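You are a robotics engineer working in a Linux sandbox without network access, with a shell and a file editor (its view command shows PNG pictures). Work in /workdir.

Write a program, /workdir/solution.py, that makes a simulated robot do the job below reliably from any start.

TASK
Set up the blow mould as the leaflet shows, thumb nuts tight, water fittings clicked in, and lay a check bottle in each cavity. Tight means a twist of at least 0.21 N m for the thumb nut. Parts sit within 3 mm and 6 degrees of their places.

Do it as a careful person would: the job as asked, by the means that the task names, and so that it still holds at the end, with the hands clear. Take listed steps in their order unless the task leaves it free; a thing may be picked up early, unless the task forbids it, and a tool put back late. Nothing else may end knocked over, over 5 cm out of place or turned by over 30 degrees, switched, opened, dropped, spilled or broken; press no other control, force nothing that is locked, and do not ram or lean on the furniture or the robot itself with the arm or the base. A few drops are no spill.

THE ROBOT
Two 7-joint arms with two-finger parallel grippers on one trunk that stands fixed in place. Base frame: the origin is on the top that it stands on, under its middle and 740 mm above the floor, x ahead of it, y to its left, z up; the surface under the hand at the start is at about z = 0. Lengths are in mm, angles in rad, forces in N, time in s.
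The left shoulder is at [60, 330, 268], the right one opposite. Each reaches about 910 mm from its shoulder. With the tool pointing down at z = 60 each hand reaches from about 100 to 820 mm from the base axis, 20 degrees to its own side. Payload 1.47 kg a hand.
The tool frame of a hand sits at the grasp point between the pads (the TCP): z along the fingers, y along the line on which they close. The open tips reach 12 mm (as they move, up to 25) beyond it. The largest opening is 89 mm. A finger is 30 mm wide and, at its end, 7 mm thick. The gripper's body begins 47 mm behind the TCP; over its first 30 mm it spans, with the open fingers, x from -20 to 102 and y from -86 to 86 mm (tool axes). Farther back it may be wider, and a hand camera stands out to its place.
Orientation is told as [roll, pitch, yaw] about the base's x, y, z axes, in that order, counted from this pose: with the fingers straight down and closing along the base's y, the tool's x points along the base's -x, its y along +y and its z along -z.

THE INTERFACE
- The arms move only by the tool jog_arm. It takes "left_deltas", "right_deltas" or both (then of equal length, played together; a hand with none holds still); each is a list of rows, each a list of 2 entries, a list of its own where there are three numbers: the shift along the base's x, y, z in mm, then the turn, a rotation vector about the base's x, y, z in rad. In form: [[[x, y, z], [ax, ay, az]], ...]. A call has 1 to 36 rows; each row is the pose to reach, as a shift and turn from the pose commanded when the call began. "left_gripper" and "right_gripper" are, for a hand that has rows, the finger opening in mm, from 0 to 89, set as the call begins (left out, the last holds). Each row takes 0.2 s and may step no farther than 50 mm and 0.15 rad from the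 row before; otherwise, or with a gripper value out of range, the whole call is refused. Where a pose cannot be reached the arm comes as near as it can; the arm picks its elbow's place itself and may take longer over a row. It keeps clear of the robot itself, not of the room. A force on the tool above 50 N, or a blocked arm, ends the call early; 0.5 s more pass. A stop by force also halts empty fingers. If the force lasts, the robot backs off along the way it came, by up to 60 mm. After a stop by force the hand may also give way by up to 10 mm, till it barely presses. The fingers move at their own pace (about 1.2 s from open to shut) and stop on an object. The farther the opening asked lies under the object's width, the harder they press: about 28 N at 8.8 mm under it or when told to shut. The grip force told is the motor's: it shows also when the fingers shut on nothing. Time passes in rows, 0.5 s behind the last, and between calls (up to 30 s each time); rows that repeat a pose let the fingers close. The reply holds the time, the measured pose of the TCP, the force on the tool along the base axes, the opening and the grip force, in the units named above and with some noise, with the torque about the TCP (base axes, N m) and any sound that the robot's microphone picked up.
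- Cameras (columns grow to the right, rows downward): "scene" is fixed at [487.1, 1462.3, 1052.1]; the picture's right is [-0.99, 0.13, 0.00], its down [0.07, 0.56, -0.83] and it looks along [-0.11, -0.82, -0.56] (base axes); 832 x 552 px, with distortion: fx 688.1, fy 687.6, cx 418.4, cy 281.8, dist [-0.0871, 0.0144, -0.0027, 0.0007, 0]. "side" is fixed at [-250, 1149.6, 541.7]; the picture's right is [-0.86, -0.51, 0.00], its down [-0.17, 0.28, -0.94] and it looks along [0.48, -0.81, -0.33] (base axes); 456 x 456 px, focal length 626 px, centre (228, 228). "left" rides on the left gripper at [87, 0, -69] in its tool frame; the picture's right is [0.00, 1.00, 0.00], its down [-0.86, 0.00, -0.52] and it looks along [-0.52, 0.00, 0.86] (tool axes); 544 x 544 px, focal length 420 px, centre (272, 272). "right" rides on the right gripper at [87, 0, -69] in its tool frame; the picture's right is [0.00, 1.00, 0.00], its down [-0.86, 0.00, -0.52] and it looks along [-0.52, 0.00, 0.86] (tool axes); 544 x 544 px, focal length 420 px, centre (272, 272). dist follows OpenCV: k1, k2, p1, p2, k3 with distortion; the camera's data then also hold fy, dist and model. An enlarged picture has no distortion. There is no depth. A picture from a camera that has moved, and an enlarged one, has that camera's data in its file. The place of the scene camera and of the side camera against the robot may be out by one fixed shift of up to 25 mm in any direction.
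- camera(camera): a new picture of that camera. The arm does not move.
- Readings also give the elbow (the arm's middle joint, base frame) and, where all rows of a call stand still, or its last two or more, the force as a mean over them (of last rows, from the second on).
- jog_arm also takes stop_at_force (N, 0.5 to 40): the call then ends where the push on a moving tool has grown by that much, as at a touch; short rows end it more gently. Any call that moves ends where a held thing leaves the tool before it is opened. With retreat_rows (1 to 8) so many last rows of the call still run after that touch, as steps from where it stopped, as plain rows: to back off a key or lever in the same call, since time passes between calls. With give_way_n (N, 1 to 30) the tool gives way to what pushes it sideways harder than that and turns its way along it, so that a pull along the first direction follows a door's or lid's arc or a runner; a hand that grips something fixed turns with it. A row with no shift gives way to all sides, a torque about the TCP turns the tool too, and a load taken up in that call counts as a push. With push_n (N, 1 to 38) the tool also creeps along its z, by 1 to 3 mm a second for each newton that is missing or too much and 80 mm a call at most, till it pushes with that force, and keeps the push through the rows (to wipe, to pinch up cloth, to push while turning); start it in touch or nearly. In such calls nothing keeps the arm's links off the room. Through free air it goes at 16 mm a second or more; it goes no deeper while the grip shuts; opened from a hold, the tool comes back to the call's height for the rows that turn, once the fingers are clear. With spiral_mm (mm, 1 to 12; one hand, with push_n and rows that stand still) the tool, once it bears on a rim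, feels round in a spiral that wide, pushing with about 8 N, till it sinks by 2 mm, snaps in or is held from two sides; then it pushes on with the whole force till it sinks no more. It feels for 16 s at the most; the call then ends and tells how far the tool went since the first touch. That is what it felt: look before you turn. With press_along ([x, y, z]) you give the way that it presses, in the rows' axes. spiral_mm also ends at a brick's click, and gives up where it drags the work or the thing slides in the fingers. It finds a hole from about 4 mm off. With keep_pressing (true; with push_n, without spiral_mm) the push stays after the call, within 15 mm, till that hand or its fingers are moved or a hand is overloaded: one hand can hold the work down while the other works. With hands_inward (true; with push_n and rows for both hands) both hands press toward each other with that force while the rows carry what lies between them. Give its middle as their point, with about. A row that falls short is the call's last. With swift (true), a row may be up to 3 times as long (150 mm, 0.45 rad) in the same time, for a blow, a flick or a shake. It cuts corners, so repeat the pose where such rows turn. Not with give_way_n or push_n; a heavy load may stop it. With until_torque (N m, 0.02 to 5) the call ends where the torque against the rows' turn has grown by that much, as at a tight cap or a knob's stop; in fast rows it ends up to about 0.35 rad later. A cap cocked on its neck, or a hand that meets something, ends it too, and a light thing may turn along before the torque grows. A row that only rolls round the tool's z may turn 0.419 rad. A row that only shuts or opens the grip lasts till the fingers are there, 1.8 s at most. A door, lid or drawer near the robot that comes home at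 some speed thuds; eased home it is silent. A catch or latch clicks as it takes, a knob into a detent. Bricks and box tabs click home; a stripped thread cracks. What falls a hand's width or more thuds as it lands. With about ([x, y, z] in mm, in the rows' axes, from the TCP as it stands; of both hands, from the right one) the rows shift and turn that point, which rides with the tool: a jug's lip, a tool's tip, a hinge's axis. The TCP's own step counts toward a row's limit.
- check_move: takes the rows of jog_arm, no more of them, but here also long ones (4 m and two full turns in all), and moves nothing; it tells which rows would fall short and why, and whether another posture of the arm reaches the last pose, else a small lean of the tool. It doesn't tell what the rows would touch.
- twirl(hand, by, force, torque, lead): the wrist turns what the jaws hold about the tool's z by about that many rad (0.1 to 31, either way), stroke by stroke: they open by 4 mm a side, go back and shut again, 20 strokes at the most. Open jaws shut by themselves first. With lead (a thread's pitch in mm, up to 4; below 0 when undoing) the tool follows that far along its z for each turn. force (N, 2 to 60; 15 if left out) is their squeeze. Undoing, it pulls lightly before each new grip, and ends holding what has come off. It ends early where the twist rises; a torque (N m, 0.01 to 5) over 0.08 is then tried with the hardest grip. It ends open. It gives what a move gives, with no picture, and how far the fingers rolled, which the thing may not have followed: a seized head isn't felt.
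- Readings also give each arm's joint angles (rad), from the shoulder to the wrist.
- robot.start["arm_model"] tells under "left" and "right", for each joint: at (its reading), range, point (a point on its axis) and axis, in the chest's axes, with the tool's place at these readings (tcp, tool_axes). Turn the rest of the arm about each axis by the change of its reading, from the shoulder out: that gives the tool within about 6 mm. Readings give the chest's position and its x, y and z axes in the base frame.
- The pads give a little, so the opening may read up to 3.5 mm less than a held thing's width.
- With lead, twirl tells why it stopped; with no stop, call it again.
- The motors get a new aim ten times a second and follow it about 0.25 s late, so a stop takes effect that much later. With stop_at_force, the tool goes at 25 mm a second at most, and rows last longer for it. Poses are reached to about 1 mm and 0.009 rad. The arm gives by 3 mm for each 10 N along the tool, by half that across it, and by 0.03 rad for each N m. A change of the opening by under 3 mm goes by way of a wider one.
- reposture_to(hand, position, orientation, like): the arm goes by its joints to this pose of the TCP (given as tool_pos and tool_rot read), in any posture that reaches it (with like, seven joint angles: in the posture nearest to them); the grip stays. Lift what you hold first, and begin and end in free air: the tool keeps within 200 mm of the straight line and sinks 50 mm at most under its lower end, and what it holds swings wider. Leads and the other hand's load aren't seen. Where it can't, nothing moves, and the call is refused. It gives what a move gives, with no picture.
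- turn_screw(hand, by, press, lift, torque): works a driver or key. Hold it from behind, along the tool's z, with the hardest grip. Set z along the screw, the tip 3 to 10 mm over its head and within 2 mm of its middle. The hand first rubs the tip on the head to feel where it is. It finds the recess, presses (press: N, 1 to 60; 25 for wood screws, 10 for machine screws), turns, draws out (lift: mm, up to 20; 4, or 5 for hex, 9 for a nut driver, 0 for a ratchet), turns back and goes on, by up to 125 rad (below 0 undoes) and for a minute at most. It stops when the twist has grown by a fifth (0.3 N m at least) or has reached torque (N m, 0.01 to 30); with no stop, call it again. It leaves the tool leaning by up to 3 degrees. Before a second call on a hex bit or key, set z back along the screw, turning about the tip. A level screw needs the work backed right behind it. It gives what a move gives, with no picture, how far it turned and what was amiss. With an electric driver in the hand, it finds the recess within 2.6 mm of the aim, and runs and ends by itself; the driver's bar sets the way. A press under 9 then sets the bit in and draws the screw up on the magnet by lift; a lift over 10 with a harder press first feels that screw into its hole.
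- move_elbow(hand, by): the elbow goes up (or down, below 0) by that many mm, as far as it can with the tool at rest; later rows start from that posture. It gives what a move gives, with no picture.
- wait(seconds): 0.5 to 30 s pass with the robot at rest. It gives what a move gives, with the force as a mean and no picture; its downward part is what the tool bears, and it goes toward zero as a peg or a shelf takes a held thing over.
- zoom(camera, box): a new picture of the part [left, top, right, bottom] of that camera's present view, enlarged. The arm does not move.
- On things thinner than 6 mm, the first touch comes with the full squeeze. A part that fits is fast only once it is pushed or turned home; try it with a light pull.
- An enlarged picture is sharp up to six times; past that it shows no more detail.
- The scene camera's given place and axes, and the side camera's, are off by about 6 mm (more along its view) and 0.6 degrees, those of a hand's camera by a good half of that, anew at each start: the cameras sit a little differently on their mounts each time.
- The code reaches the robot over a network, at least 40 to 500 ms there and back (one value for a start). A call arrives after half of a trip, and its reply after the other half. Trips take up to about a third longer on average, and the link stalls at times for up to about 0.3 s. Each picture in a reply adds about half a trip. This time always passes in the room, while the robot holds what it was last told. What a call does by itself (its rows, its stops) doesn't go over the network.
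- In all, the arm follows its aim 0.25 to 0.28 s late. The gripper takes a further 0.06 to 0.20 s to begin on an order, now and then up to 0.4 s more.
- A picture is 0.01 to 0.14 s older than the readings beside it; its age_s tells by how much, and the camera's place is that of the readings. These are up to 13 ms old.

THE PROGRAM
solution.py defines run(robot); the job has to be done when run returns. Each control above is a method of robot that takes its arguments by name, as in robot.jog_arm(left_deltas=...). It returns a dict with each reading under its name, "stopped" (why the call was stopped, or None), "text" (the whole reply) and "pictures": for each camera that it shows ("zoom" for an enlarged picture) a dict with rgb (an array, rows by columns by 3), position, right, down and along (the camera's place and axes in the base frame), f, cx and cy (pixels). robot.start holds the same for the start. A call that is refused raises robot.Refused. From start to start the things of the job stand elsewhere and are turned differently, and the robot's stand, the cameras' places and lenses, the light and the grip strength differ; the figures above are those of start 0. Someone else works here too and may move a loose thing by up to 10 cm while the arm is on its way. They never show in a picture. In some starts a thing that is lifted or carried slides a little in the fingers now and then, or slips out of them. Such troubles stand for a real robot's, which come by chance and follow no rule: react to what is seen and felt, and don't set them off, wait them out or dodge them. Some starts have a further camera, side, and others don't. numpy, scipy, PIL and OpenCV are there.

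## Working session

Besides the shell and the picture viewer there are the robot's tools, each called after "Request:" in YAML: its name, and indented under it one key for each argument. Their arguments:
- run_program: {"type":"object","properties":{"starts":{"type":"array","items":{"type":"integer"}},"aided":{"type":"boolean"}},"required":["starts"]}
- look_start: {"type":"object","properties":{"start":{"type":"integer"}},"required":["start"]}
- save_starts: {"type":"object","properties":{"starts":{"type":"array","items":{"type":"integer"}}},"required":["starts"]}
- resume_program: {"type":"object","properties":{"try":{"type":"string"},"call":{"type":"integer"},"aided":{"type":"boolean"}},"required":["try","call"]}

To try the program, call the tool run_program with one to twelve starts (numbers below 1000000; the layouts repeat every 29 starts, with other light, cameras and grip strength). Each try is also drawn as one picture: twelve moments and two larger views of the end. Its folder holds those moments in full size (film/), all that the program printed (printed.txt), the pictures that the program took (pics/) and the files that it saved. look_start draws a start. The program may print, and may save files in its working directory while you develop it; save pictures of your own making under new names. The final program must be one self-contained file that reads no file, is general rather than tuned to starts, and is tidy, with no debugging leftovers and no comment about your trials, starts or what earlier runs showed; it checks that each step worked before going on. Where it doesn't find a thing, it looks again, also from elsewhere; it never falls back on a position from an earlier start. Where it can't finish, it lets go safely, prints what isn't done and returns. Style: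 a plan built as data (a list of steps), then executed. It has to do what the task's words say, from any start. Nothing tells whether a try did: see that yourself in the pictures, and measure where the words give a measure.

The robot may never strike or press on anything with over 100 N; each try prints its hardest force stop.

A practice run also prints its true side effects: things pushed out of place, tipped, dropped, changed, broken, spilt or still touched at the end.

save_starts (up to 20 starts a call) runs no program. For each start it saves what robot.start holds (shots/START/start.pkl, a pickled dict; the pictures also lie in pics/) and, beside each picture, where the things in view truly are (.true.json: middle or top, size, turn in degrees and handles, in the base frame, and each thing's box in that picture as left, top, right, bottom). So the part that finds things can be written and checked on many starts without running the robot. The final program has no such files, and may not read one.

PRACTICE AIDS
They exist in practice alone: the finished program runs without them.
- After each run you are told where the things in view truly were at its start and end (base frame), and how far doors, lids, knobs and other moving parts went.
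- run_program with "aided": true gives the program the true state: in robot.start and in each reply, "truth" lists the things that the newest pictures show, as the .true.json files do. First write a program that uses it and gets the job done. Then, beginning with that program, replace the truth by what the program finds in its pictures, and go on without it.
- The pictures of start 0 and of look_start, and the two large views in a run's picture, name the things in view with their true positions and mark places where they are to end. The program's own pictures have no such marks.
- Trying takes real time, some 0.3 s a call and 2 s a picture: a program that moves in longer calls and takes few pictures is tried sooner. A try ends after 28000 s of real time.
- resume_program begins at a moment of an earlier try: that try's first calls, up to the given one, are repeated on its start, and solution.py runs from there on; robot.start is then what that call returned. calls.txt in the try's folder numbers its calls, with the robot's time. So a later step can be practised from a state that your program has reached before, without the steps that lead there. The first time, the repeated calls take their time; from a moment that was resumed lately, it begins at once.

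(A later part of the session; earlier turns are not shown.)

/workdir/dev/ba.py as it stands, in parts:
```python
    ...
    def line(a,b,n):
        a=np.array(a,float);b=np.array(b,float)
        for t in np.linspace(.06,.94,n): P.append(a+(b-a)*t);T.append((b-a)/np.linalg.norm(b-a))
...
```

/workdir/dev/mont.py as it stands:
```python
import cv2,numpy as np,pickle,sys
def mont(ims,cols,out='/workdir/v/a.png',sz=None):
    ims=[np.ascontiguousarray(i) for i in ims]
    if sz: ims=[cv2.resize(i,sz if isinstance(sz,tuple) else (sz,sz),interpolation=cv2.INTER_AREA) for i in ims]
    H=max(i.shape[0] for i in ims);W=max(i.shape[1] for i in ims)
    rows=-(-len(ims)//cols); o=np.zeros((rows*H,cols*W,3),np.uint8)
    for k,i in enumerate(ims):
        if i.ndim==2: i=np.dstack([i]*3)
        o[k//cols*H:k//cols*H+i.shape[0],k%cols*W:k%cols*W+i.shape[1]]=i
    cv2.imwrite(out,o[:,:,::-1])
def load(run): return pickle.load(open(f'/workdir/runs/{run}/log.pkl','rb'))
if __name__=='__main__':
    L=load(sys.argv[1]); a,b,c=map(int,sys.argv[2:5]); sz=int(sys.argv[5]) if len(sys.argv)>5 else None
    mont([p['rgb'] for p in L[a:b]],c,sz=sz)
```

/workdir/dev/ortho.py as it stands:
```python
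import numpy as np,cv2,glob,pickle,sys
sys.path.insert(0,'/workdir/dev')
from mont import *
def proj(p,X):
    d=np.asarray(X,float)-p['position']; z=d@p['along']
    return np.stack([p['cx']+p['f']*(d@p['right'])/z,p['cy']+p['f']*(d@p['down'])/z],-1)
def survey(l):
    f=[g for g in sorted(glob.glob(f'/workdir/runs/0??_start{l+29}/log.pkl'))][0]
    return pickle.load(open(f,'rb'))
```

Request:
run_program:
  starts: [0]

```text
start 0: the program ran to its end; ended at 151 s after 98 calls; force stops 0; side effects: none; picture: runs/012_start0/film.png
truly, at the start (base frame, mm): base insert middle [375.0, 320.0, 19.0], turned -179.0 degrees; base insert middle [265.0, 438.0, 19.0], turned 93.0 degrees; body insert middle [122.0, 65.0, 19.0], turned -82.0 degrees; body insert middle [127.0, 200.0, 19.0], turned -66.0 degrees; neck insert middle [235.0, 290.0, 19.0], turned 119.0 degrees; neck insert middle [474.0, 439.0, 19.0], turned 177.0 degrees; clamp bar middle [449.0, 101.0, 16.0], turned -87.0 degrees; guide pin middle [132.0, -72.0, 28.0], turned 15.0 degrees; guide bush middle [395.0, -116.0, 18.0], turned 48.0 degrees; check bottle middle [383.0, -221.0, 42.0], turned -90.0 degrees; clamp bar middle [513.0, 104.0, 16.0], turned -87.0 degrees; guide pin middle [424.0, -398.0, 28.0], turned 158.0 degrees; guide bush middle [467.0, -364.0, 18.0], turned -88.0 degrees; check bottle middle [383.0, -301.0, 42.0], turned -90.0 degrees; blue water fitting middle [467.0, -73.0, 18.0], turned 152.0 degrees; thumb nut middle [133.0, -208.0, 7.0], turned -129.0 degrees
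truly, at the end (base frame, mm): base insert middle [375.0, 320.0, 19.0], turned -179.0 degrees; base insert middle [265.0, 438.0, 19.0], turned 93.0 degrees; body insert middle [122.0, 65.0, 19.0], turned -82.0 degrees; body insert middle [127.0, 200.0, 19.0], turned -66.0 degrees; neck insert middle [235.0, 290.0, 19.0], turned 119.0 degrees; neck insert middle [474.0, 439.0, 19.0], turned 177.0 degrees; clamp bar middle [449.0, 101.0, 16.0], turned -87.0 degrees; guide pin middle [132.0, -72.0, 28.0], turned 15.0 degrees; check bottle middle [383.0, -221.0, 42.0], turned -90.0 degrees; clamp bar middle [513.0, 104.0, 16.0], turned -87.0 degrees; guide pin middle [424.0, -398.0, 28.0], turned 158.0 degrees; guide bush middle [467.0, -364.0, 18.0], turned -88.0 degrees; check bottle middle [383.0, -301.0, 42.0], turned -90.0 degrees; blue water fitting middle [467.0, -73.0, 18.0], turned 152.0 degrees; thumb nut middle [133.0, -208.0, 7.0], turned -129.0 degrees; red water fitting middle [113.0, -150.0, 18.0], turned 95.0 degrees
ere)
0 0.9 30 [-0.097  0.086  0.1    1.974 -0.004  1.981 -3.034]  2 (row 2: the arm would meet the robot's body; short by 111.0 mm and 0.0 rad; no clear posture reaches the last pose from here)
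-1.57 0 89 [-0.    -0.73  -0.     2.594 -0.     1.278 -1.572]  2 (row 2: the arm would meet the robot's body; short by 191.0 mm and 0.0 rad; no clear posture reaches the last pose from here)
-1.57 0 30 [-0.    -0.73  -0.     2.594 -0.     1.278 -1.572]  2 (row 2: the arm would meet the robot's body; short by 191.0 mm and 0.0 rad; no clear posture reaches the last pose from here)
-1.57 0.5 89 [-0.    -0.258 -0.     2.228 -0.     1.671 -1.572]  2 (row 2: the arm would meet the robot's body; short by 137.0 mm and 0.0 rad; no clear posture reaches the last pose from here)
-1.57 0.5 30 [-0.    -0.258 -0.     2.228 -0.     1.671 -1.572]  2 (row 2: the arm would meet the robot's body; short by 118.0 mm and 0.0 rad; no clear posture reaches the last pose from here)
-1.57 0.9 89 [-0.     0.085 -0.     1.975 -0.     1.982 -1.572]  2 (row 2: the arm would meet the robot's body; short by 125.0 mm and 0.0 rad; no clear posture reaches the last pose from here)
-1.57 0.9 30 [-0.     0.085 -0.     1.975 -0.     1.982 -1.572]  2 (row 2: the arm would meet the robot's body; short by 117.0 mm and 0.0 rad; no clear posture reaches the last pose from here)
-3.14 0 89 [-0.    -0.73  -0.     2.594 -0.     1.278 -0.002]  2 (row 2: the arm would meet the robot's body; short by 191.0 mm and 0.0 rad; no clear posture reaches the last pose from here)
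-3.14 0 30 [-0.    -0.73  -0.     2.594 -0.     1.278 -0.002]  2 (row 2: the arm would meet the robot's body; short by 191.0 mm and 0.0 rad; no clear posture reaches the last pose from here)
-3.14 0.5 89 [-0.    -0.258 -0.     2.228 -0.     1.671 -0.002]  2 (row 2: the arm would meet the robot's body; short by 88.0 mm and 0.0 rad; no clear posture reaches the last pose from here)
-3.14 0.5 30 [-0.    -0.258 -0.     2.228 -0.     1.671 -0.002]  2 (row 2: the arm would meet the robot's body; short by 105.0 mm and 0.0 rad; no clear posture reaches the last pose from here)
-3.14 0.9 89 [-0.     0.086 -0.     1.974 -0.     1.981 -0.002]  2 (row 2: the arm would meet the robot's body; short by 86.0 mm and 0.0 rad; no clear posture reaches the last pose from here)
-3.14 0.9 30 [-0.     0.086 -0.     1.974 -0.     1.981 -0.002]  2 (row 2: the arm would meet the robot's body; short by 111.0 mm and 0.0 rad; no clear posture reaches the last pose from here)
```

```bash
cd /workdir; head -30 runs/012_start0/printed.txt | cut -c1-330
```

```text
left (array([ -40.904,  330.238, 1150.431]), array([[-1., -0.,  0.],
       [ 0., -1.,  0.],
       [ 0.,  0.,  1.]]), array([[  60.   ,  330.2  ,  268.1  ],
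       [  60.   ,  330.2  ,  268.1  ],
       [  60.079,  330.231,  561.102],
       [ 112.542,  330.202,  561.123],
       [  35.051,  330.281,  903.626],
       [  35.051,  330.281,  903.626],
       [ -40.915,  330.22 , 1000.631]]), array([[ 0.,  0., -1.],
       [ 0.,  1.,  0.],
       [-0.,  0., -1.],
       [ 0.,  1., -0.],
       [-0., -0., -1.],
       [ 0.,  1., -0.],
       [-0., -0., -1.]]))
right (array([ -40.97 , -329.972, 1150.44 ]), array([[-1., -0.,  0.],
       [ 0., -1., -0.],
       [ 0., -0.,  1.]]), array([[  60.   , -329.8  ,  268.1  ],
       [  60.   , -329.8  ,  268.1  ],
       [  60.044, -329.843,  561.172],
       [ 112.534, -329.852,  561.133],
       [  35.033, -329.834,  903.588],
       [  35.033, -329.834,  903.588],
       [ -40.996, -329.894, 1000.639]]), array([[ 0.,  0.,  1.],
       [ 0.,  1.,  0.],
       [ 0., -0.,  1.],
       [ 0.,  1.,  0.],
       [-0., -0.,  1.],
       [ 0.,  1.,  0.],
       [ 0., -0.,  1.]]))
```

```bash
cd /workdir; sed -n 29,52p runs/012_start0/printed.txt | cut -c1-400; python3 - <<'E'
import sys; sys.path.insert(0,'/workdir/dev')
from ortho import *
L=load('012_start0')
ims=[]
for p in L[:10]:
    o,R=p['other']; ax=R[:,0] if abs(R[:,0]@p['along'])<.5 else R[:,1]
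    big=p['tag']=='all'; s=1.3 if big else 2.6; n=520
    a=(np.arange(n)-n/2)/s; z=np.arange(n)/s-(370 if big else 160)
    G=o+a[None,:,None]*ax+z[:,None,None]*R[:,2]; uv=proj(p,G).astype(np.float32)-.5
    im=cv2.remap(p['rgb'],uv[...,0],uv[...,1],cv2.INTER_CUBIC); im=(255*(im/255.)**.55).astype(np.uint8)
    st=40 if big else 20
    for k in range(-400,400,st):
        c=int(k*s+n/2); r=int((k+(370 if big else 160))*s)
        cv2.line(im,(c,0),(c,n),(0,255,0) if k==0 else (255,255,0),1) if k==0 else cv2.line(im,(c,n-12),(c,n),(255,255,0))
        cv2.putText(im,str(k),(c-10,n-14),0,.33,(255,0,0)); cv2.line(im,(0,r),(n if k==0 else 12,r),(255,255,0)); cv2.putText(im,str(k),(14,r+3),0,.33,(255,0,0))
    ims.append(im)
mont([ims[i] for i in(0,1,2,3,4,5,6,7,9)],3)
E
```

```text
       [ 0.,  1.,  0.],
       [ 0., -0.,  1.]]))
left e0.000 dt 1.4 dq [ 0.007  0.004 -0.007 -0.005 -0.003  0.004 -0.001] q [ 0.602 -0.19  -0.007  2.239 -0.003  1.096 -2.548] err [ 0.2 -0.4 -0.3] [ 0.004  0.004 -0.003] fk [0.473 0.479 0.191] None
304.1] | right_tool_rot: [0.0, -0.002, -0.002] | right_contact_force: [-0.7, -0.2, 0.6] | right_wrist_torque: [0.01, -0.02, 0.0] | right_finger_gap: 88.7 | right_finger_force: 0.1 | right_joint angles: [1.443, -0.51, -0.859, 2.112, -0.386, 1.393, -2.417] | right_elbow: [84.4, -451.0, 542.8] | chest position: [0.0, 0.2, 268.1] | chest axes: [[1.0, -0.0001, 0.0], [0.0001, 1.0, 0.0], [0.0, 0.0, 1.0]]
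right e0.542 dt 4.8 dq [-3.76   1.7   -0.454  0.025  2.17  -0.906  3.969] q [-0.726 -0.305  0.241  2.281  0.923  1.759  0.935] err [-0.201  0.403  0.417] [0.004 0.003 0.002] fk [ 0.075  0.099 -0.144] None
left e0.000 dt 1.0 dq [ 0.009 -0.001 -0.009 -0.001 -0.002  0.002 -0.001] q [ 0.604 -0.195 -0.009  2.243 -0.002  1.094 -2.548] err [-0.1  0.1  0.1] [ 0.     0.    -0.002] fk [0.105 0.167 0.334] None
left e0.000 dt 3.7 dq [-0.054  0.     0.051 -0.003  0.012  0.002 -0.008] q [ 0.541 -0.194  0.051  2.241  0.012  1.094 -0.984] err [ 0.2 -0.1 -0.2] [0.002 0.    0.002] fk [ 0.076 -0.36   0.948] None
left e0.014 dt 3.3 dq [ 0.027 -0.003 -0.022 -0.    -0.008  0.001 -0.008] q [ 0.276 -0.489 -0.222  2.283 -0.103  1.337 -3.042] err [ 0.3 -0.2  0. ] [-0.004  0.    -0.003] fk [-0.18  -0.272  0.364] None
right e0.014 dt 5.4 dq [-0.012  0.001  0.008 -0.     0.005  0.    -0.02 ] q [ 0.239 -0.485 -0.194  2.283 -0.091  1.337 -3.054] err [ 0.  -0.1  0. ] [0.002 0.    0.   ] fk [-0.076 -0.192  0.167] None
0 0 89 [ 0.186 -0.739 -0.149  2.592 -0.104  1.284 -3.034]  2 (row 2: the arm would meet the robot's body; short by 191.0 mm and 0.0 rad; no clear posture reaches the last pose from here)
0 0 30 [ 0.186 -0.739 -0.149  2.592 -0.104  1.284 -3.034]  2 (row 2: the arm would meet the robot's body; short by 191.0 mm and 0.0 rad; no clear posture reaches the last pose from here)
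0 0.5 89 [ 0.24  -0.265 -0.218  2.228 -0.036  1.673 -3.034]  2 (row 2: the arm would meet the robot's body; short by 127.0 mm and 0.0 rad; no clear posture reaches the last pose from here)
0 0.5 30 [ 0.24  -0.265 -0.218  2.228 -0.036  1.673 -3.034]  2 (row 2: the arm would meet the robot's body; short by 127.0 mm and 0.0 rad; no clear posture reaches the last pose from here)
0 0.9 89 [-0.097  0.086  0.1    1.974 -0.004  1.981 -3.034]  2 (row 2: the arm would meet the robot's body; short by 86.0 mm and 0.0 rad; no clear posture reaches the last pose from here)
0 0.9 30 [-0.097  0.086  0.1    1.974 -0.004  1.981 -3.034]  2 (row 2: the arm would meet the robot's body; short by 111.0 mm and 0.0 rad; no clear posture reaches the last pose from here)
-1.57 0 89 [-0.    -0.73  -0.     2.594 -0.     1.278 -1.572]  2 (row 2: the arm would meet the robot's body; short by 191.0 mm and 0.0 rad; no clear posture reaches the last pose from here)
-1.57 0 30 [-0.    -0.73  -0.     2.594 -0.     1.278 -1.572]  2 (row 2: the arm would meet the robot's body; short by 191.0 mm and 0.0 rad; no clear posture reaches the last pose from here)
-1.57 0.5 89 [-0.    -0.258 -0.     2.228 -0.     1.671 -1.572]  2 (row 2: the arm would meet the robot's body; short by 137.0 mm and 0.0 rad; no clear posture reaches the last pose from here)
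-1.57 0.5 30 [-0.    -0.258 -0.     2.228 -0.     1.671 -1.572]  2 (row 2: the arm would meet the robot's body; short by 118.0 mm and 0.0 rad; no clear posture reaches the last pose from here)
-1.57 0.9 89 [-0.     0.085 -0.     1.975 -0.     1.982 -1.572]  2 (row 2: the arm would meet the robot's body; short by 125.0 mm and 0.0 rad; no clear posture reaches the last pose from here)
-1.57 0.9 30 [-0.     0.085 -0.     1.975 -0.     1.982 -1.572]  2 (row 2: the arm would meet the robot's body; short by 117.0 mm and 0.0 rad; no clear posture reaches the last pose from here)
-3.14 0 89 [-0.    -0.73  -0.     2.594 -0.     1.278 -0.002]  2 (row 2: the arm would meet the robot's body; short by 191.0 mm and 0.0 rad; no clear posture reaches the last pose from here)
-3.14 0 30 [-0.    -0.73  -0.     2.594 -0.     1.278 -0.002]  2 (row 2: the arm would meet the robot's body; short by 191.0 mm and 0.0 rad; no clear posture reaches the last pose from here)
-3.14 0.5 89 [-0.    -0.258 -0.     2.228 -0.     1.671 -0.002]  2 (row 2: the arm would meet the robot's body; short by 88.0 mm and 0.0 rad; no clear posture reaches the last pose from here)
```

View /workdir/v/a.png

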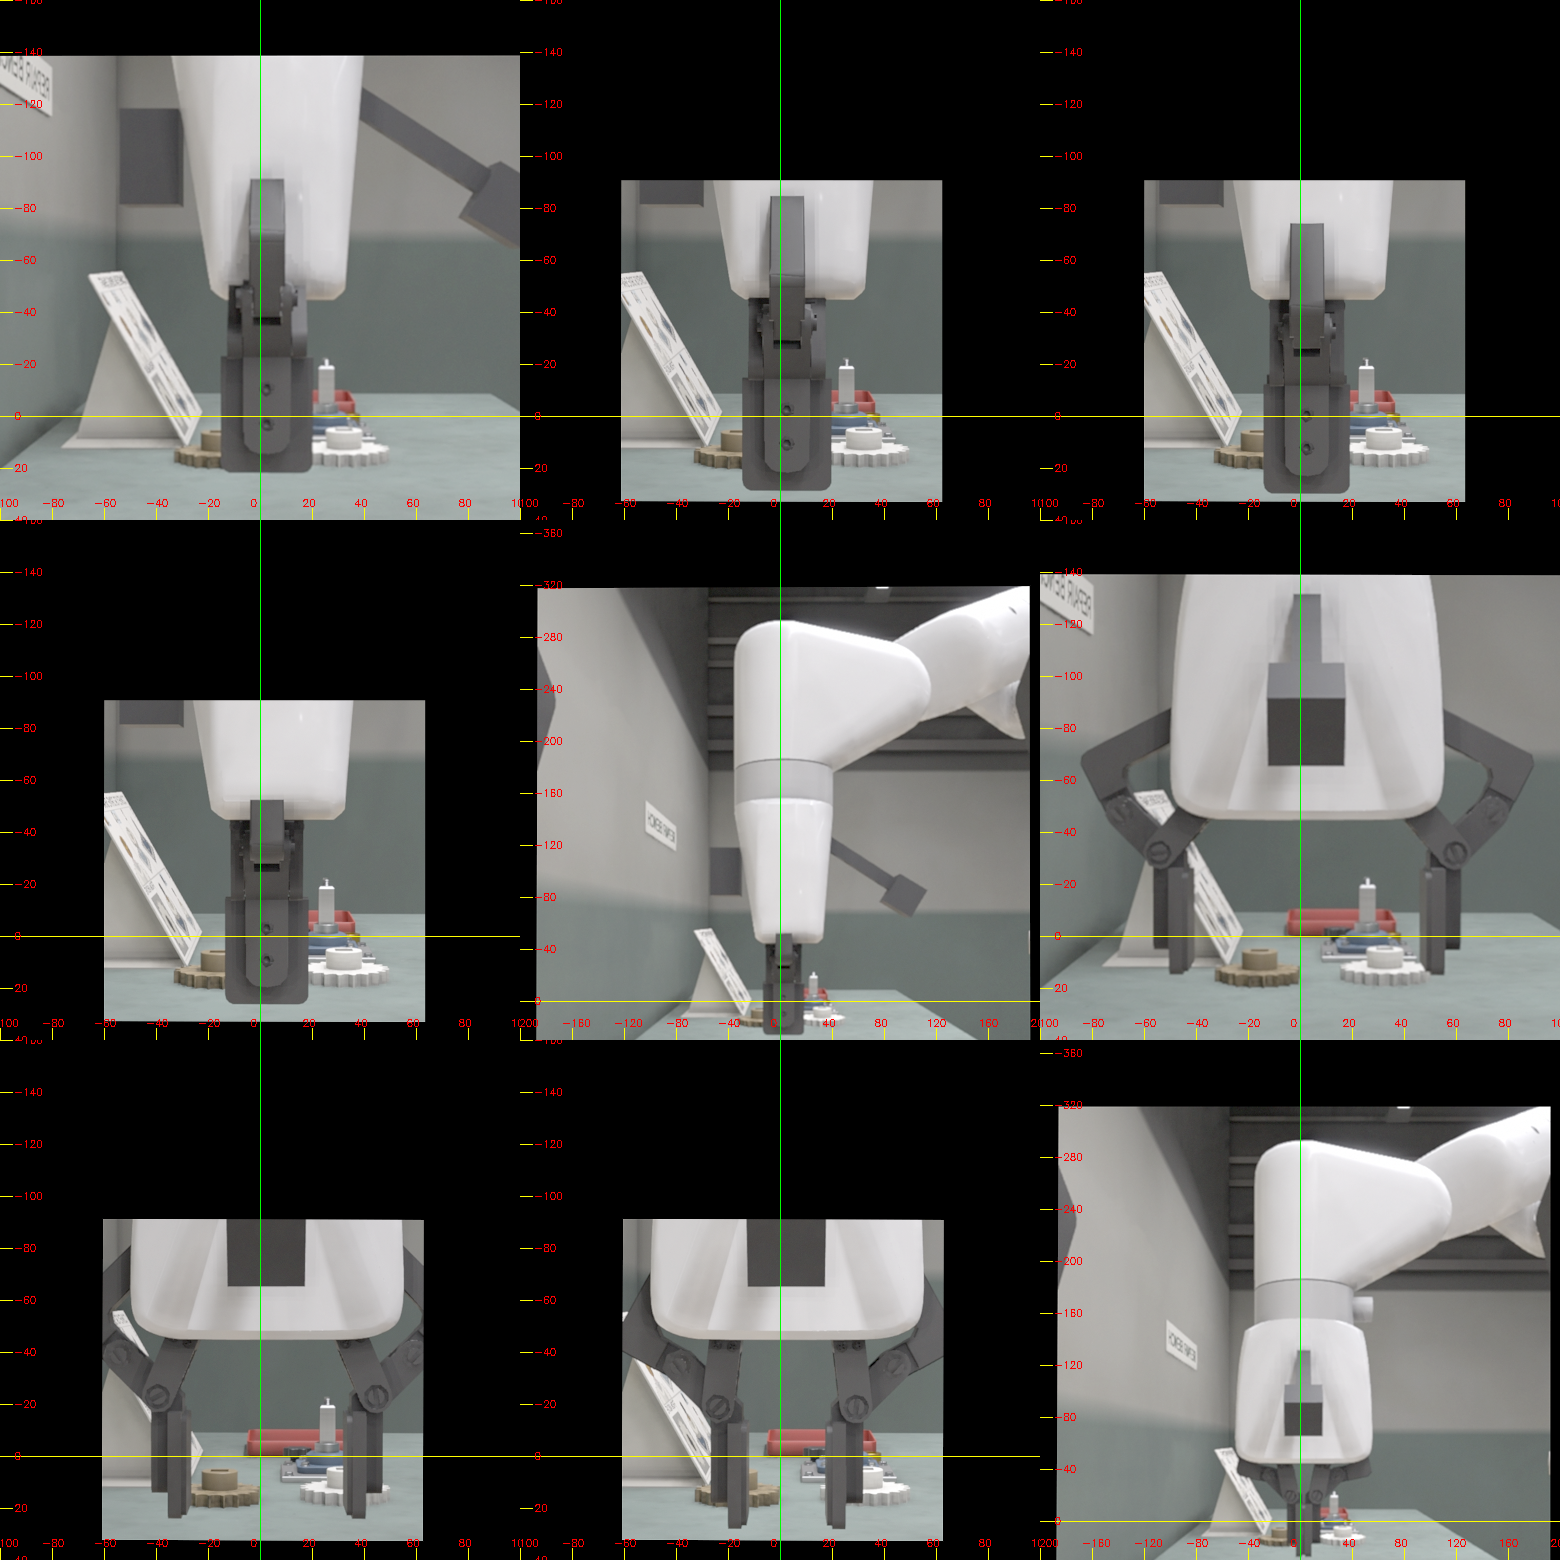

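```bash
cd /workdir
mkdir -p dev/src; cat > dev/src/10_geometry.py <<'E'
"""Set up the blow mould as its leaflet shows. Lengths in mm, angles in rad, forces in N.

The hand cameras are calibrated on the mould. Every thing is then found by fitting the edges of
its model to pictures, and the same models keep the hands clear of the room. PLAN, at the end,
lists the steps.
"""
import itertools
from collections import namedtuple
from dataclasses import dataclass

import cv2
import numpy as np
from numpy.lib.stride_tricks import sliding_window_view
from numpy.linalg import inv, norm
from scipy.spatial.transform import Rotation

X, Y, Z = np.eye(3)
HANDS = ("left", "right")


class Trouble(Exception):
    """Something did not go as it should."""


# ---------------------------------------------------------------- poses

def turn(rotvec):
    return Rotation.from_rotvec(rotvec).as_matrix()


def rotvec(matrix):
    return Rotation.from_matrix(matrix).as_rotvec()


def frame(origin=(0, 0, 0), axes=np.eye(3)):
    pose = np.eye(4)
    pose[:3, :3], pose[:3, 3] = axes, origin
    return pose


def apply(pose, points):
    return np.asarray(points, float) @ pose[:3, :3].T + pose[:3, 3]


def shifted(pose, by):
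    return frame(pose[:3, 3] + by, pose[:3, :3])


def turned(pose, by, about):
    spin = turn(by)
    return frame(about + spin @ (pose[:3, 3] - about), spin @ pose[:3, :3])


def unit(v):
    return v / np.maximum(norm(v, axis=-1, keepdims=True), 1e-9)


def angle(a, b):
    return float(np.arccos(np.clip(unit(a) @ unit(b), -1, 1)))


def swing(a, b):
    """The shortest rotation vector that takes direction a to direction b."""
    axis = np.cross(a, b)
    if norm(axis) < 1e-9:
        axis = np.cross(a, X if abs(a[0]) < 0.9 else Y)
    return unit(axis) * angle(a, b)


def yaw_of(pose):
    return float(np.arctan2(pose[1, 0], pose[0, 0]))


def grid(xs, ys, zs):
    return np.stack(np.meshgrid(xs, ys, zs, indexing="ij"), -1).reshape(-1, 3).astype(float)


def steps(low, high, pitch):
    return np.linspace(low, high, int(np.ceil((high - low) / pitch)) + 1)


def circle(count):
    return (np.arange(count) + 0.5) * 2 * np.pi / count


# ---------------------------------------------------------------- shapes

def line(a, b, pitch):
    """Points along a straight edge, each followed by its direction."""
    a, b = np.asarray(a, float), np.asarray(b, float)
    count = max(1, round(norm(b - a) / pitch))
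    points = a + np.outer((np.arange(count) + 0.5) / count, b - a)
    return np.hstack([points, np.tile(unit(b - a), (count, 1))])


def ring(centre, radius, pitch, u=X, v=Y):
    t = circle(max(12, round(2 * np.pi * radius / pitch)))[:, None]
    return np.hstack([centre + radius * (np.cos(t) * u + np.sin(t) * v), np.cos(t) * v - np.sin(t) * u])


class Box:
    def __init__(self, xs, ys, zs):
        self.low, self.high = np.sort([xs, ys, zs]).T.astype(float)
        self.corners = grid(xs, ys, zs)

    def distance(self, points):
        over = np.maximum(self.low - points, points - self.high)
        a, b, c = over[..., 0], over[..., 1], over[..., 2]
        outside = np.sqrt(np.maximum(a, 0) ** 2 + np.maximum(b, 0) ** 2 + np.maximum(c, 0) ** 2)
        return outside + np.minimum(np.maximum(np.maximum(a, b), c), 0)

    def edges(self, pitch):
        return [line(a, b, pitch) for a, b in itertools.combinations(self.corners, 2) if (a != b).sum() == 1]

    def limbs(self, eye, pitch):
        return []

    def skin(self, pitch):
        points = grid(*(steps(a, b, pitch) for a, b in zip(self.low, self.high)))
        return points[self.distance(points) > -1e-6]


class Cone:
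    """A cylinder or truncated cone from height h0 (radius r0) to h1 (radius r1) along an axis."""

    def __init__(self, h0, h1, r0, r1=None, at=(0, 0, 0), axis=Z):
        self.h0, self.h1, self.r0, self.r1 = h0, h1, r0, r0 if r1 is None else r1
        self.at, self.axis, self.u, self.v = np.asarray(at, float), axis, np.roll(axis, 1), np.roll(axis, 2)
        self.ends = [(self.at + self.h0 * axis, self.r0), (self.at + self.h1 * axis, self.r1)]
        self.corners = np.vstack(self.edges(2.5))[:, :3]

    def distance(self, points):
        d = points - self.at
        h = d @ self.axis
        radial = np.hypot(d @ self.u, d @ self.v) - np.interp(h, (self.h0, self.h1), (self.r0, self.r1))
        axial = np.maximum(self.h0 - h, h - self.h1)
        return np.hypot(np.maximum(radial, 0), np.maximum(axial, 0)) + np.minimum(np.maximum(radial, axial), 0)

    def edges(self, pitch):
        return [ring(centre, radius, pitch, self.u, self.v) for centre, radius in self.ends]

    def limbs(self, eye, pitch):
        """The two lines along which the mantle turns away from the eye."""
        d = eye - self.at
        radius = self.r0 + (self.r1 - self.r0) * (d @ self.axis - self.h0) / (self.h1 - self.h0)
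        off_axis = np.hypot(d @ self.u, d @ self.v)
        if abs(radius) >= off_axis:
            return []
        middle, half = np.arctan2(d @ self.v, d @ self.u), np.arccos(radius / off_axis)
        ways = [np.cos(t) * self.u + np.sin(t) * self.v for t in (middle - half, middle + half)]
        return [line(*(centre + r * way for centre, r in self.ends), pitch) for way in ways]

    def skin(self, pitch):
        heights = steps(self.h0, self.h1, pitch)
        radii = np.interp(heights, (self.h0, self.h1), (self.r0, self.r1))
        return np.vstack([ring(self.at + h * self.axis, r, pitch, self.u, self.v)[:, :3]
                          for h, r in zip(heights, radii)])


def lathe(profile, **where):
    """Cones through the (height, radius) points of a profile."""
    return [Cone(h0, h1, r0, r1, **where) for (h0, r0), (h1, r1) in zip(profile, profile[1:]) if h1 > h0]


class Shape:
    """Solids less hollows, with the edges that a camera can see of them."""

    def __init__(self, solids, hollows=(), marks=(), pitch=2.0):
        self.solids, self.hollows, self.pitch = solids, hollows, pitch
        self.corners = np.vstack([s.corners for s in solids])
        self.low, self.high = self.corners.min(0), self.corners.max(0)
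        self.middle = (self.low + self.high) / 2
        self.radius = norm(self.corners - self.middle, axis=1).max()
        edges = np.vstack([e for piece in (*solids, *hollows) for e in piece.edges(pitch)])
        edges = edges[np.unique(edges[:, :3].round(2), axis=0, return_index=True)[1]]
        self.creases = np.vstack([edges[self.is_crease(edges)], *marks])
        self.skin = np.vstack([s.skin(max(3.0, 1.5 * pitch)) for s in solids])
        self.skin = self.skin[self.distance(self.skin) < 0.05]

    def distance(self, points):
        d = np.minimum.reduce([s.distance(points) for s in self.solids])
        for hollow in self.hollows:
            d = np.maximum(d, -hollow.distance(points))
        return d

    def is_crease(self, edges):
        u = unit(np.cross(edges[:, 3:], (0.31, 0.53, 0.79)))[:, None]
        v, t = np.cross(edges[:, None, 3:], u), circle(48)[:, None]
        filled = (self.distance(edges[:, None, :3] + 0.15 * (np.cos(t) * u + np.sin(t) * v)) < 0).mean(1)
        return (abs(filled - 0.5) > 0.08) & (abs(filled - 0.5) < 0.45)

    def hides(self, points, eye):
        """Which points the shape hides from the eye, all in its own frame."""
        ways = unit(eye - points)
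        nearest = ((self.middle - points) * ways).sum(1)
        near = norm(points + nearest[:, None] * ways - self.middle, axis=1) < self.radius + 0.1
        hidden = np.zeros(len(points), bool)
        active = np.flatnonzero(near)
        along = np.maximum(0.4, nearest - self.radius)
        while len(active):
            d = self.distance(points[active] + along[active, None] * ways[active])
            hidden[active] = d < -0.02
            along[active] += np.maximum(d, np.minimum(0.6 * along[active], 2.5))
            active = active[~hidden[active] & (along[active] < nearest[active] + self.radius)]
        return hidden

    def outline(self, eye):
        """The edge points, with their directions, that an eye in the shape's frame sees."""
        edges = np.vstack([self.creases, *(e for s in self.solids for e in s.limbs(eye, self.pitch))])
        return edges[~self.hides(edges[:, :3], eye)]
E
cat > dev/src/30_fit.py <<'E'
# ---------------------------------------------------------------- pictures and edge fitting

class View:
    """A picture with the pose of its camera (axes: right, down, along) and what screens it."""

    def __init__(self, picture, correction=np.eye(4), screens=()):
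        axes = np.column_stack([picture["right"], picture["down"], picture["along"]])
        self.given = frame(picture["position"], turn(rotvec(axes)))
        self.pose = self.given @ correction
        self.f, self.centre = picture["f"], np.array([picture["cx"], picture["cy"]]) - 0.5
        self.rgb, self.screens, self.blurred = picture["rgb"], list(screens), {}

    @property
    def eye(self):
        return self.pose[:3, 3]

    def local(self, points):
        return (points - self.eye) @ self.pose[:3, :3]

    def project(self, points):
        p = self.local(points)
        return self.centre + self.f * p[..., :2] / np.maximum(p[..., 2:], 1.0)

    def scale(self, point):
        """Pixels to a mm at that point."""
        return self.f / max(self.local(point)[2], 1.0)

    def ray(self, pixel):
        xy = (np.asarray(pixel, float) - self.centre) / self.f
        return unit(np.concatenate([xy, np.ones_like(xy[..., :1])], -1) @ self.pose[:3, :3].T)

    def on_level(self, pixel, height):
        ray = self.ray(pixel)
        return self.eye + ray * (height - self.eye[2]) / np.minimum(ray[..., 2:], -1e-3)

    def holds(self, pixels, border=3):
        return ((pixels > border) & (pixels < np.array(self.rgb.shape[1::-1]) - 1 - border)).all(-1)

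    def sees(self, points, others=()):
        seen = self.holds(self.project(points))
        for thing in (*self.screens, *others):
            back = inv(thing.pose)
            seen[seen] = ~thing.shape.hides(apply(back, points[seen]), apply(back, self.eye))
        return seen

    def tones(self, sigma):
        """The smoothed picture on a scale that lifts the contrast of dark faces."""
        sigma = 0.8 * 1.5 ** round(np.log(max(sigma, 0.8) / 0.8) / np.log(1.5))
        if sigma not in self.blurred:
            self.blurred[sigma] = cv2.GaussianBlur(np.sqrt(self.rgb.astype(np.float32) + 8) * 20, (0, 0), sigma)
        return self.blurred[sigma], sigma

    def visible_edges(self, shape, pose, others=()):
        edges = shape.outline(apply(inv(pose), self.eye))
        return edges[self.sees(apply(pose, edges[:, :3]), others)]

    def normals(self, edges, pose):
        points = apply(pose, edges[:, :3])
        pixels = self.project(points)
        way = unit(self.project(points + 0.1 * edges[:, 3:] @ pose[:3, :3].T) - pixels)
        return points, pixels, way[:, ::-1] * (1, -1)

    def find_edges(self, pixels, normals, reach):
        """Offset (pixels) and strength (0 to 1) of the likeliest edge across each model point."""
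        image, sigma = self.tones(reach / 7)
        offsets = np.linspace(-reach, reach, 29)
        spots = pixels[:, None] + offsets[:, None] * normals[:, None]
        sideways = (normals[:, ::-1] * (1, -1))[:, None] * 1.5 * sigma
        profile = sum(cv2.remap(image, (spots + k * sideways).astype(np.float32), None, cv2.INTER_CUBIC,
                                borderMode=cv2.BORDER_REPLICATE) for k in (-1, 0, 1)) / 3
        pitch = offsets[1] - offsets[0]
        slope = norm(profile[:, 2:] - profile[:, :-2], axis=2) / (2 * pitch) * np.hypot(sigma, 1)
        before, here, after = slope[:, :-2], slope[:, 1:-1], slope[:, 2:]
        peaks = (here > before) & (here >= after)
        merit = peaks * here / (here + 8) * np.exp(-(offsets[2:-2] / reach) ** 2 * 1.5)
        best = np.arange(len(pixels)), merit.argmax(1)
        a, b, c = before[best], here[best], after[best]
        offset = offsets[2:-2][best[1]] + pitch * np.clip(0.5 * (a - c) / (a - 2 * b + c - 1e-6), -1, 1)
        return offset, peaks[best] * b ** 2 / (b ** 2 + 9)

    def pulls(self, edges, pose, reach):
        """Each edge point, its gradient (mm across the edge for each mm of shift), its miss and weight."""
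        points, pixels, normals = self.normals(edges, pose)
        p = self.local(points)
        scale = self.f / np.median(p[:, 2])
        reach_px = max(reach * scale, 3.0)
        offset, strength = self.find_edges(pixels, normals, reach_px)
        gradient = np.column_stack([normals, -(normals * p[:, :2]).sum(1) / p[:, 2]]) * self.f / p[:, 2:] / scale
        weight = strength / (1 + (offset / (0.25 * reach_px)) ** 2)
        return points, gradient @ self.pose[:3, :3].T, offset / scale, weight


ON_LEVEL = np.diag([9, 9, 0, 0, 0, 0.2])
ANYHOW = np.diag([9, 9, 9, 0.4, 0.4, 0.4])


def refine(shape, pose, views, freedom, others=(), reaches=(2.5, 1.6, 1.0, 0.6, 0.4)):
    """Pull a pose onto the pictures' edges. The columns of freedom are its likely shifts and turns."""
    moved = np.zeros(6)
    for reach in reaches:
        seen = [(view, view.visible_edges(shape, pose, others)) for view in views]
        for _ in range(3):
            about = apply(pose, shape.middle)
            lhs, rhs = np.eye(6), -moved
            for view, edges in seen:
                if len(edges) > 5:
                    points, gradient, miss, weight = view.pulls(edges, pose, reach)
                    rows = np.hstack([gradient, np.cross(points - about, gradient)]) @ freedom
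                    weight = weight / max(reach, 0.6) ** 2
                    lhs, rhs = lhs + rows.T @ (rows * weight[:, None]), rhs + rows.T @ (miss * weight)
            step = np.linalg.solve(lhs, rhs)
            moved += step
            step = freedom @ step
            pose = shifted(turned(pose, step[3:], about), step[:3])
    return pose


def agreement(shape, pose, views, others=(), within=0.35):
    """The share of the model's visible edges that the pictures show."""
    votes = [np.zeros(8)]
    for view in views:
        edges = view.visible_edges(shape, pose, others)
        if len(edges):
            _, pixels, normals = view.normals(edges, pose)
            slack = max(within * view.scale(apply(pose, shape.middle)), 0.9)
            offset, strength = view.find_edges(pixels, normals, 3.5 * slack)
            votes.append(strength * np.exp(-0.5 * (offset / slack) ** 2))
    return float(np.concatenate(votes).mean())
E
cat > dev/measure.py <<'E'
import sys; sys.path.insert(0,'/workdir/dev')
exec(open('/workdir/dev/src/10_geometry.py').read()); exec(open('/workdir/dev/src/30_fit.py').read())
from mont import *
CORR={'left':frame([-.64,-3.15,7.04],turn(np.array([1.24,.68,6.39])*1e-3)),'right':frame([-.79,1.54,0],turn(np.array([-.16,.39,-.19])*1e-3))}
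def draw(view,shape,pose,im=None,col=(0,255,0),others=(),s=1):
    if im is None: im=cv2.resize((255*(view.rgb/255.)**.7).astype(np.uint8),None,fx=s,fy=s)
    e=view.visible_edges(shape,pose,others)
    for u in view.project(apply(pose,e[:,:3])): cv2.circle(im,tuple(((u+.5)*s-.5).round().astype(int).tolist()),1,col,-1)
    return im
def measure(build,par,poses,views,fixed=(),fz=ON_LEVEL,reaches=(2.5,1.5,1,.6,.4,.3)):
    """views: list of (view, pose index)"""
    par=dict(par);keys=[k for k in par if k not in fixed];poses=list(poses)
    from scipy.spatial import cKDTree
    for reach in reaches:
      for it in range(2):
        sh=build(**par); alt=[build(**{**par,k:par[k]+.03}) for k in keys]
        n=len(keys)+6*len(poses); A=np.eye(n)*.3; B=np.zeros(n)
        for v,i in views:
            T=poses[i];e=v.visible_edges(sh,T); P,g,m,w=v.pulls(e,T,reach); J=np.zeros((len(e),n)); eye=apply(inv(T),v.eye)
            for j,a in enumerate(alt):
                e2=np.vstack([a.creases,*(x for s in a.solids for x in s.limbs(eye,a.pitch))])
                d,ix=cKDTree(e2[:,:3]).query(e[:,:3]); dd=(e2[ix,:3]-e[:,:3])*(d<.1)[:,None]
                J[:,j]=((dd@T[:3,:3].T)*g).sum(1)/.03
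            J[:,len(keys)+6*i:len(keys)+6*i+6]=np.hstack([g,np.cross(P-T[:3,3],g)])@fz
            A+=J.T@(J*w[:,None]);B+=J.T@(m*w)
        x=np.linalg.solve(A,B)
        for j,k in enumerate(keys): par[k]+=x[j]
        for i in range(len(poses)):
            s=fz@x[len(keys)+6*i:][:6]; poses[i]=shifted(turned(poses[i],s[3:],poses[i][:3,3]),s[:3])
    sh=build(**par)
    print(build.__name__,{k:round(float(v),2) for k,v in par.items()},[(p[:3,3].round(1).tolist(),round(np.degrees(yaw_of(p)),1)) for p in poses],[round(agreement(sh,poses[i],[v]),2) for v,i in views])
    return [draw(v,sh,poses[i]) for v,i in views]
def at(x,y,yaw=0,z=0): return frame((x,y,z),turn(Z*np.radians(yaw)))
E
cat > dev/m1.py <<'E'
exec(open('/workdir/dev/measure.py').read())
L=load('011_start0'); V=[View(p,CORR[p['hand']]) for p in L]
def insert(x0,x1,W,H,prof,step=None,hs=14):
    so=[Box((x0,x1),(-W,W),(0,H))]+([Box(step,(-W,W),(0,hs))] if step else [])
    marks=[line((a,s*r,H),(b,s*q,H),2) for (a,r),(b,q) in zip(prof,prof[1:]) for s in(1,-1)]
    prof=list(prof)
    ho=lathe(prof,at=(0,0,H),axis=X)
    if abs(prof[0][0]-x0)<1e-6: ho.append(Cone(x0-1,x0,prof[0][1],at=(0,0,H),axis=X))
    if abs(prof[-1][0]-x1)<1e-6: ho.append(Cone(x1,x1+1,prof[-1][1],at=(0,0,H),axis=X))
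    return Shape(so,ho,marks)
def base(W,H,Lh,xs,hs,a,ra,b,R): return insert(xs,Lh,W,H,[(a,0),(a,ra),(b,R),(Lh,R)],(-Lh,xs),hs)
def neck(W,H,Lh,xs,hs,R,a,rn,b,rb): return insert(-Lh,xs,W,H,[(-Lh,R),(a,rn),(b,rn),(b,rb),(xs,rb)],(xs,Lh),hs)
def body(W,H,Lh,R): return insert(-Lh,Lh,W,H,[(-Lh,R),(Lh,R)])
ims=[]
ims+=measure(base,dict(W=28,H=38,Lh=19,xs=-3,hs=14,a=11,ra=19.5,b=15.5,R=24.3),[at(375,320,-89),at(265,438,183)],[(V[i],0) for i in range(4)]+[(V[8],1)])[:3]
ims+=measure(neck,dict(W=28,H=38,Lh=23.5,xs=7.5,hs=14,R=24,a=-14.5,rn=17.5,b=4.5,rb=11.5),[at(474,439,267)],[(V[i],0) for i in range(4,8)])[:3]
ims+=measure(body,dict(W=28,H=38,Lh=25,R=24.3),[at(127,200,24)],[(V[9],0)],fixed=['H'])
def pin(rs,hs,rc,hc,r,ht,rt,H): return Shape(lathe([(0,rs),(hs,rs),(hs,rc),(hc,rc),(hc,r),(ht,r),(H,rt)]),pitch=1)
def bush(rs,hs,r,H,ri): return Shape(lathe([(0,rs),(hs,rs),(hs,r),(H,r)]),[Cone(15,H,ri),Cone(H,H+1,ri)],pitch=1)
def fitting(rs,hs,rc,hc,r,H,ri): return Shape(lathe([(0,rs),(hs,rs),(hs,rc),(hc,rc),(hc,r),(H,r)]),[Cone(20,H,ri),Cone(H,H+1,ri)],pitch=1)
def nut(rs,hs,r,H,ri): return Shape(lathe([(0,rs),(hs,rs),(hs,r),(H,r)]),[Cone(-1,0,ri),Cone(0,H,ri),Cone(H,H+1,ri)],pitch=1)
ims+=measure(pin,dict(rs=6,hs=12,rc=10,hc=15,r=7,ht=50,rt=5,H=55),[at(424,-398)],[(V[14],0),(V[15],0)],fixed=['H'])[1:]
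ims+=measure(bush,dict(rs=6,hs=12,r=10,H=35,ri=7),[at(467,-364)],[(V[16],0),(V[17],0)])[1:]
ims+=measure(fitting,dict(rs=5,hs=12,rc=9,hc=17,r=8.3,H=36,ri=3),[at(467,-73)],[(V[18],0),(V[19],0)])[1:]
ims+=measure(nut,dict(rs=8,hs=5,r=13.8,H=14,ri=4.3),[at(133,-208)],[(V[25],0)],fixed=['H'])
ims+=measure(nut,dict(rs=8,hs=5,r=13.8,H=14,ri=4.3),[frame((292,-131,19),turn(X*(np.pi+.3)))],[(V[20],0)],fixed=['H','r'],fz=ANYHOW)
mont(ims,4,sz=440)
E
python3 dev/m1.py
```

```text
base {'W': 27.86, 'H': 37.96, 'Lh': 18.81, 'xs': -2.86, 'hs': 15.53, 'a': 10.68, 'ra': 19.49, 'b': 15.26, 'R': 24.02} [([375.1, 320.3, 0.0], np.float64(-88.6)), ([264.3, 439.2, 0.0], np.float64(-177.0))] [0.79, 0.86, 0.71, 0.82, 0.88]
neck {'W': 27.82, 'H': 38.0, 'Lh': 23.33, 'xs': 7.4, 'hs': 15.49, 'R': 25.13, 'a': -14.86, 'rn': 17.02, 'b': 4.25, 'rb': 10.91} [([473.8, 439.8, 0.0], np.float64(-92.5))] [0.74, 0.9, 0.81, 0.82]
body {'W': 27.97, 'H': 38.0, 'Lh': 24.87, 'R': 23.82} [([126.6, 199.9, 0.0], np.float64(23.9))] [0.89]
pin {'rs': 5.49, 'hs': 14.06, 'rc': 9.76, 'hc': 13.87, 'r': 6.95, 'ht': 51.39, 'rt': 5.04, 'H': 55.0} [([423.3, -397.8, 0.0], np.float64(0.0))] [0.71, 0.61]
bush {'rs': 5.58, 'hs': 13.73, 'r': 9.72, 'H': 36.29, 'ri': 7.3} [([466.9, -363.9, 0.0], np.float64(0.0))] [0.77, 0.8]
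fitting {'rs': 4.54, 'hs': 12.26, 'rc': 8.87, 'hc': 17.22, 'r': 8.46, 'H': 36.95, 'ri': 2.87} [([466.7, -72.3, 0.0], np.float64(0.0))] [0.59, 0.87]
nut {'rs': 8.0, 'hs': 1.95, 'r': 13.2, 'H': 14.0, 'ri': 4.86} [([132.8, -208.4, 0.0], np.float64(0.0))] [0.87]
nut {'rs': 7.67, 'hs': 11.15, 'r': 13.8, 'H': 14.0, 'ri': 3.39} [([292.2, -131.7, 30.4], np.float64(0.1))] [0.73]
```

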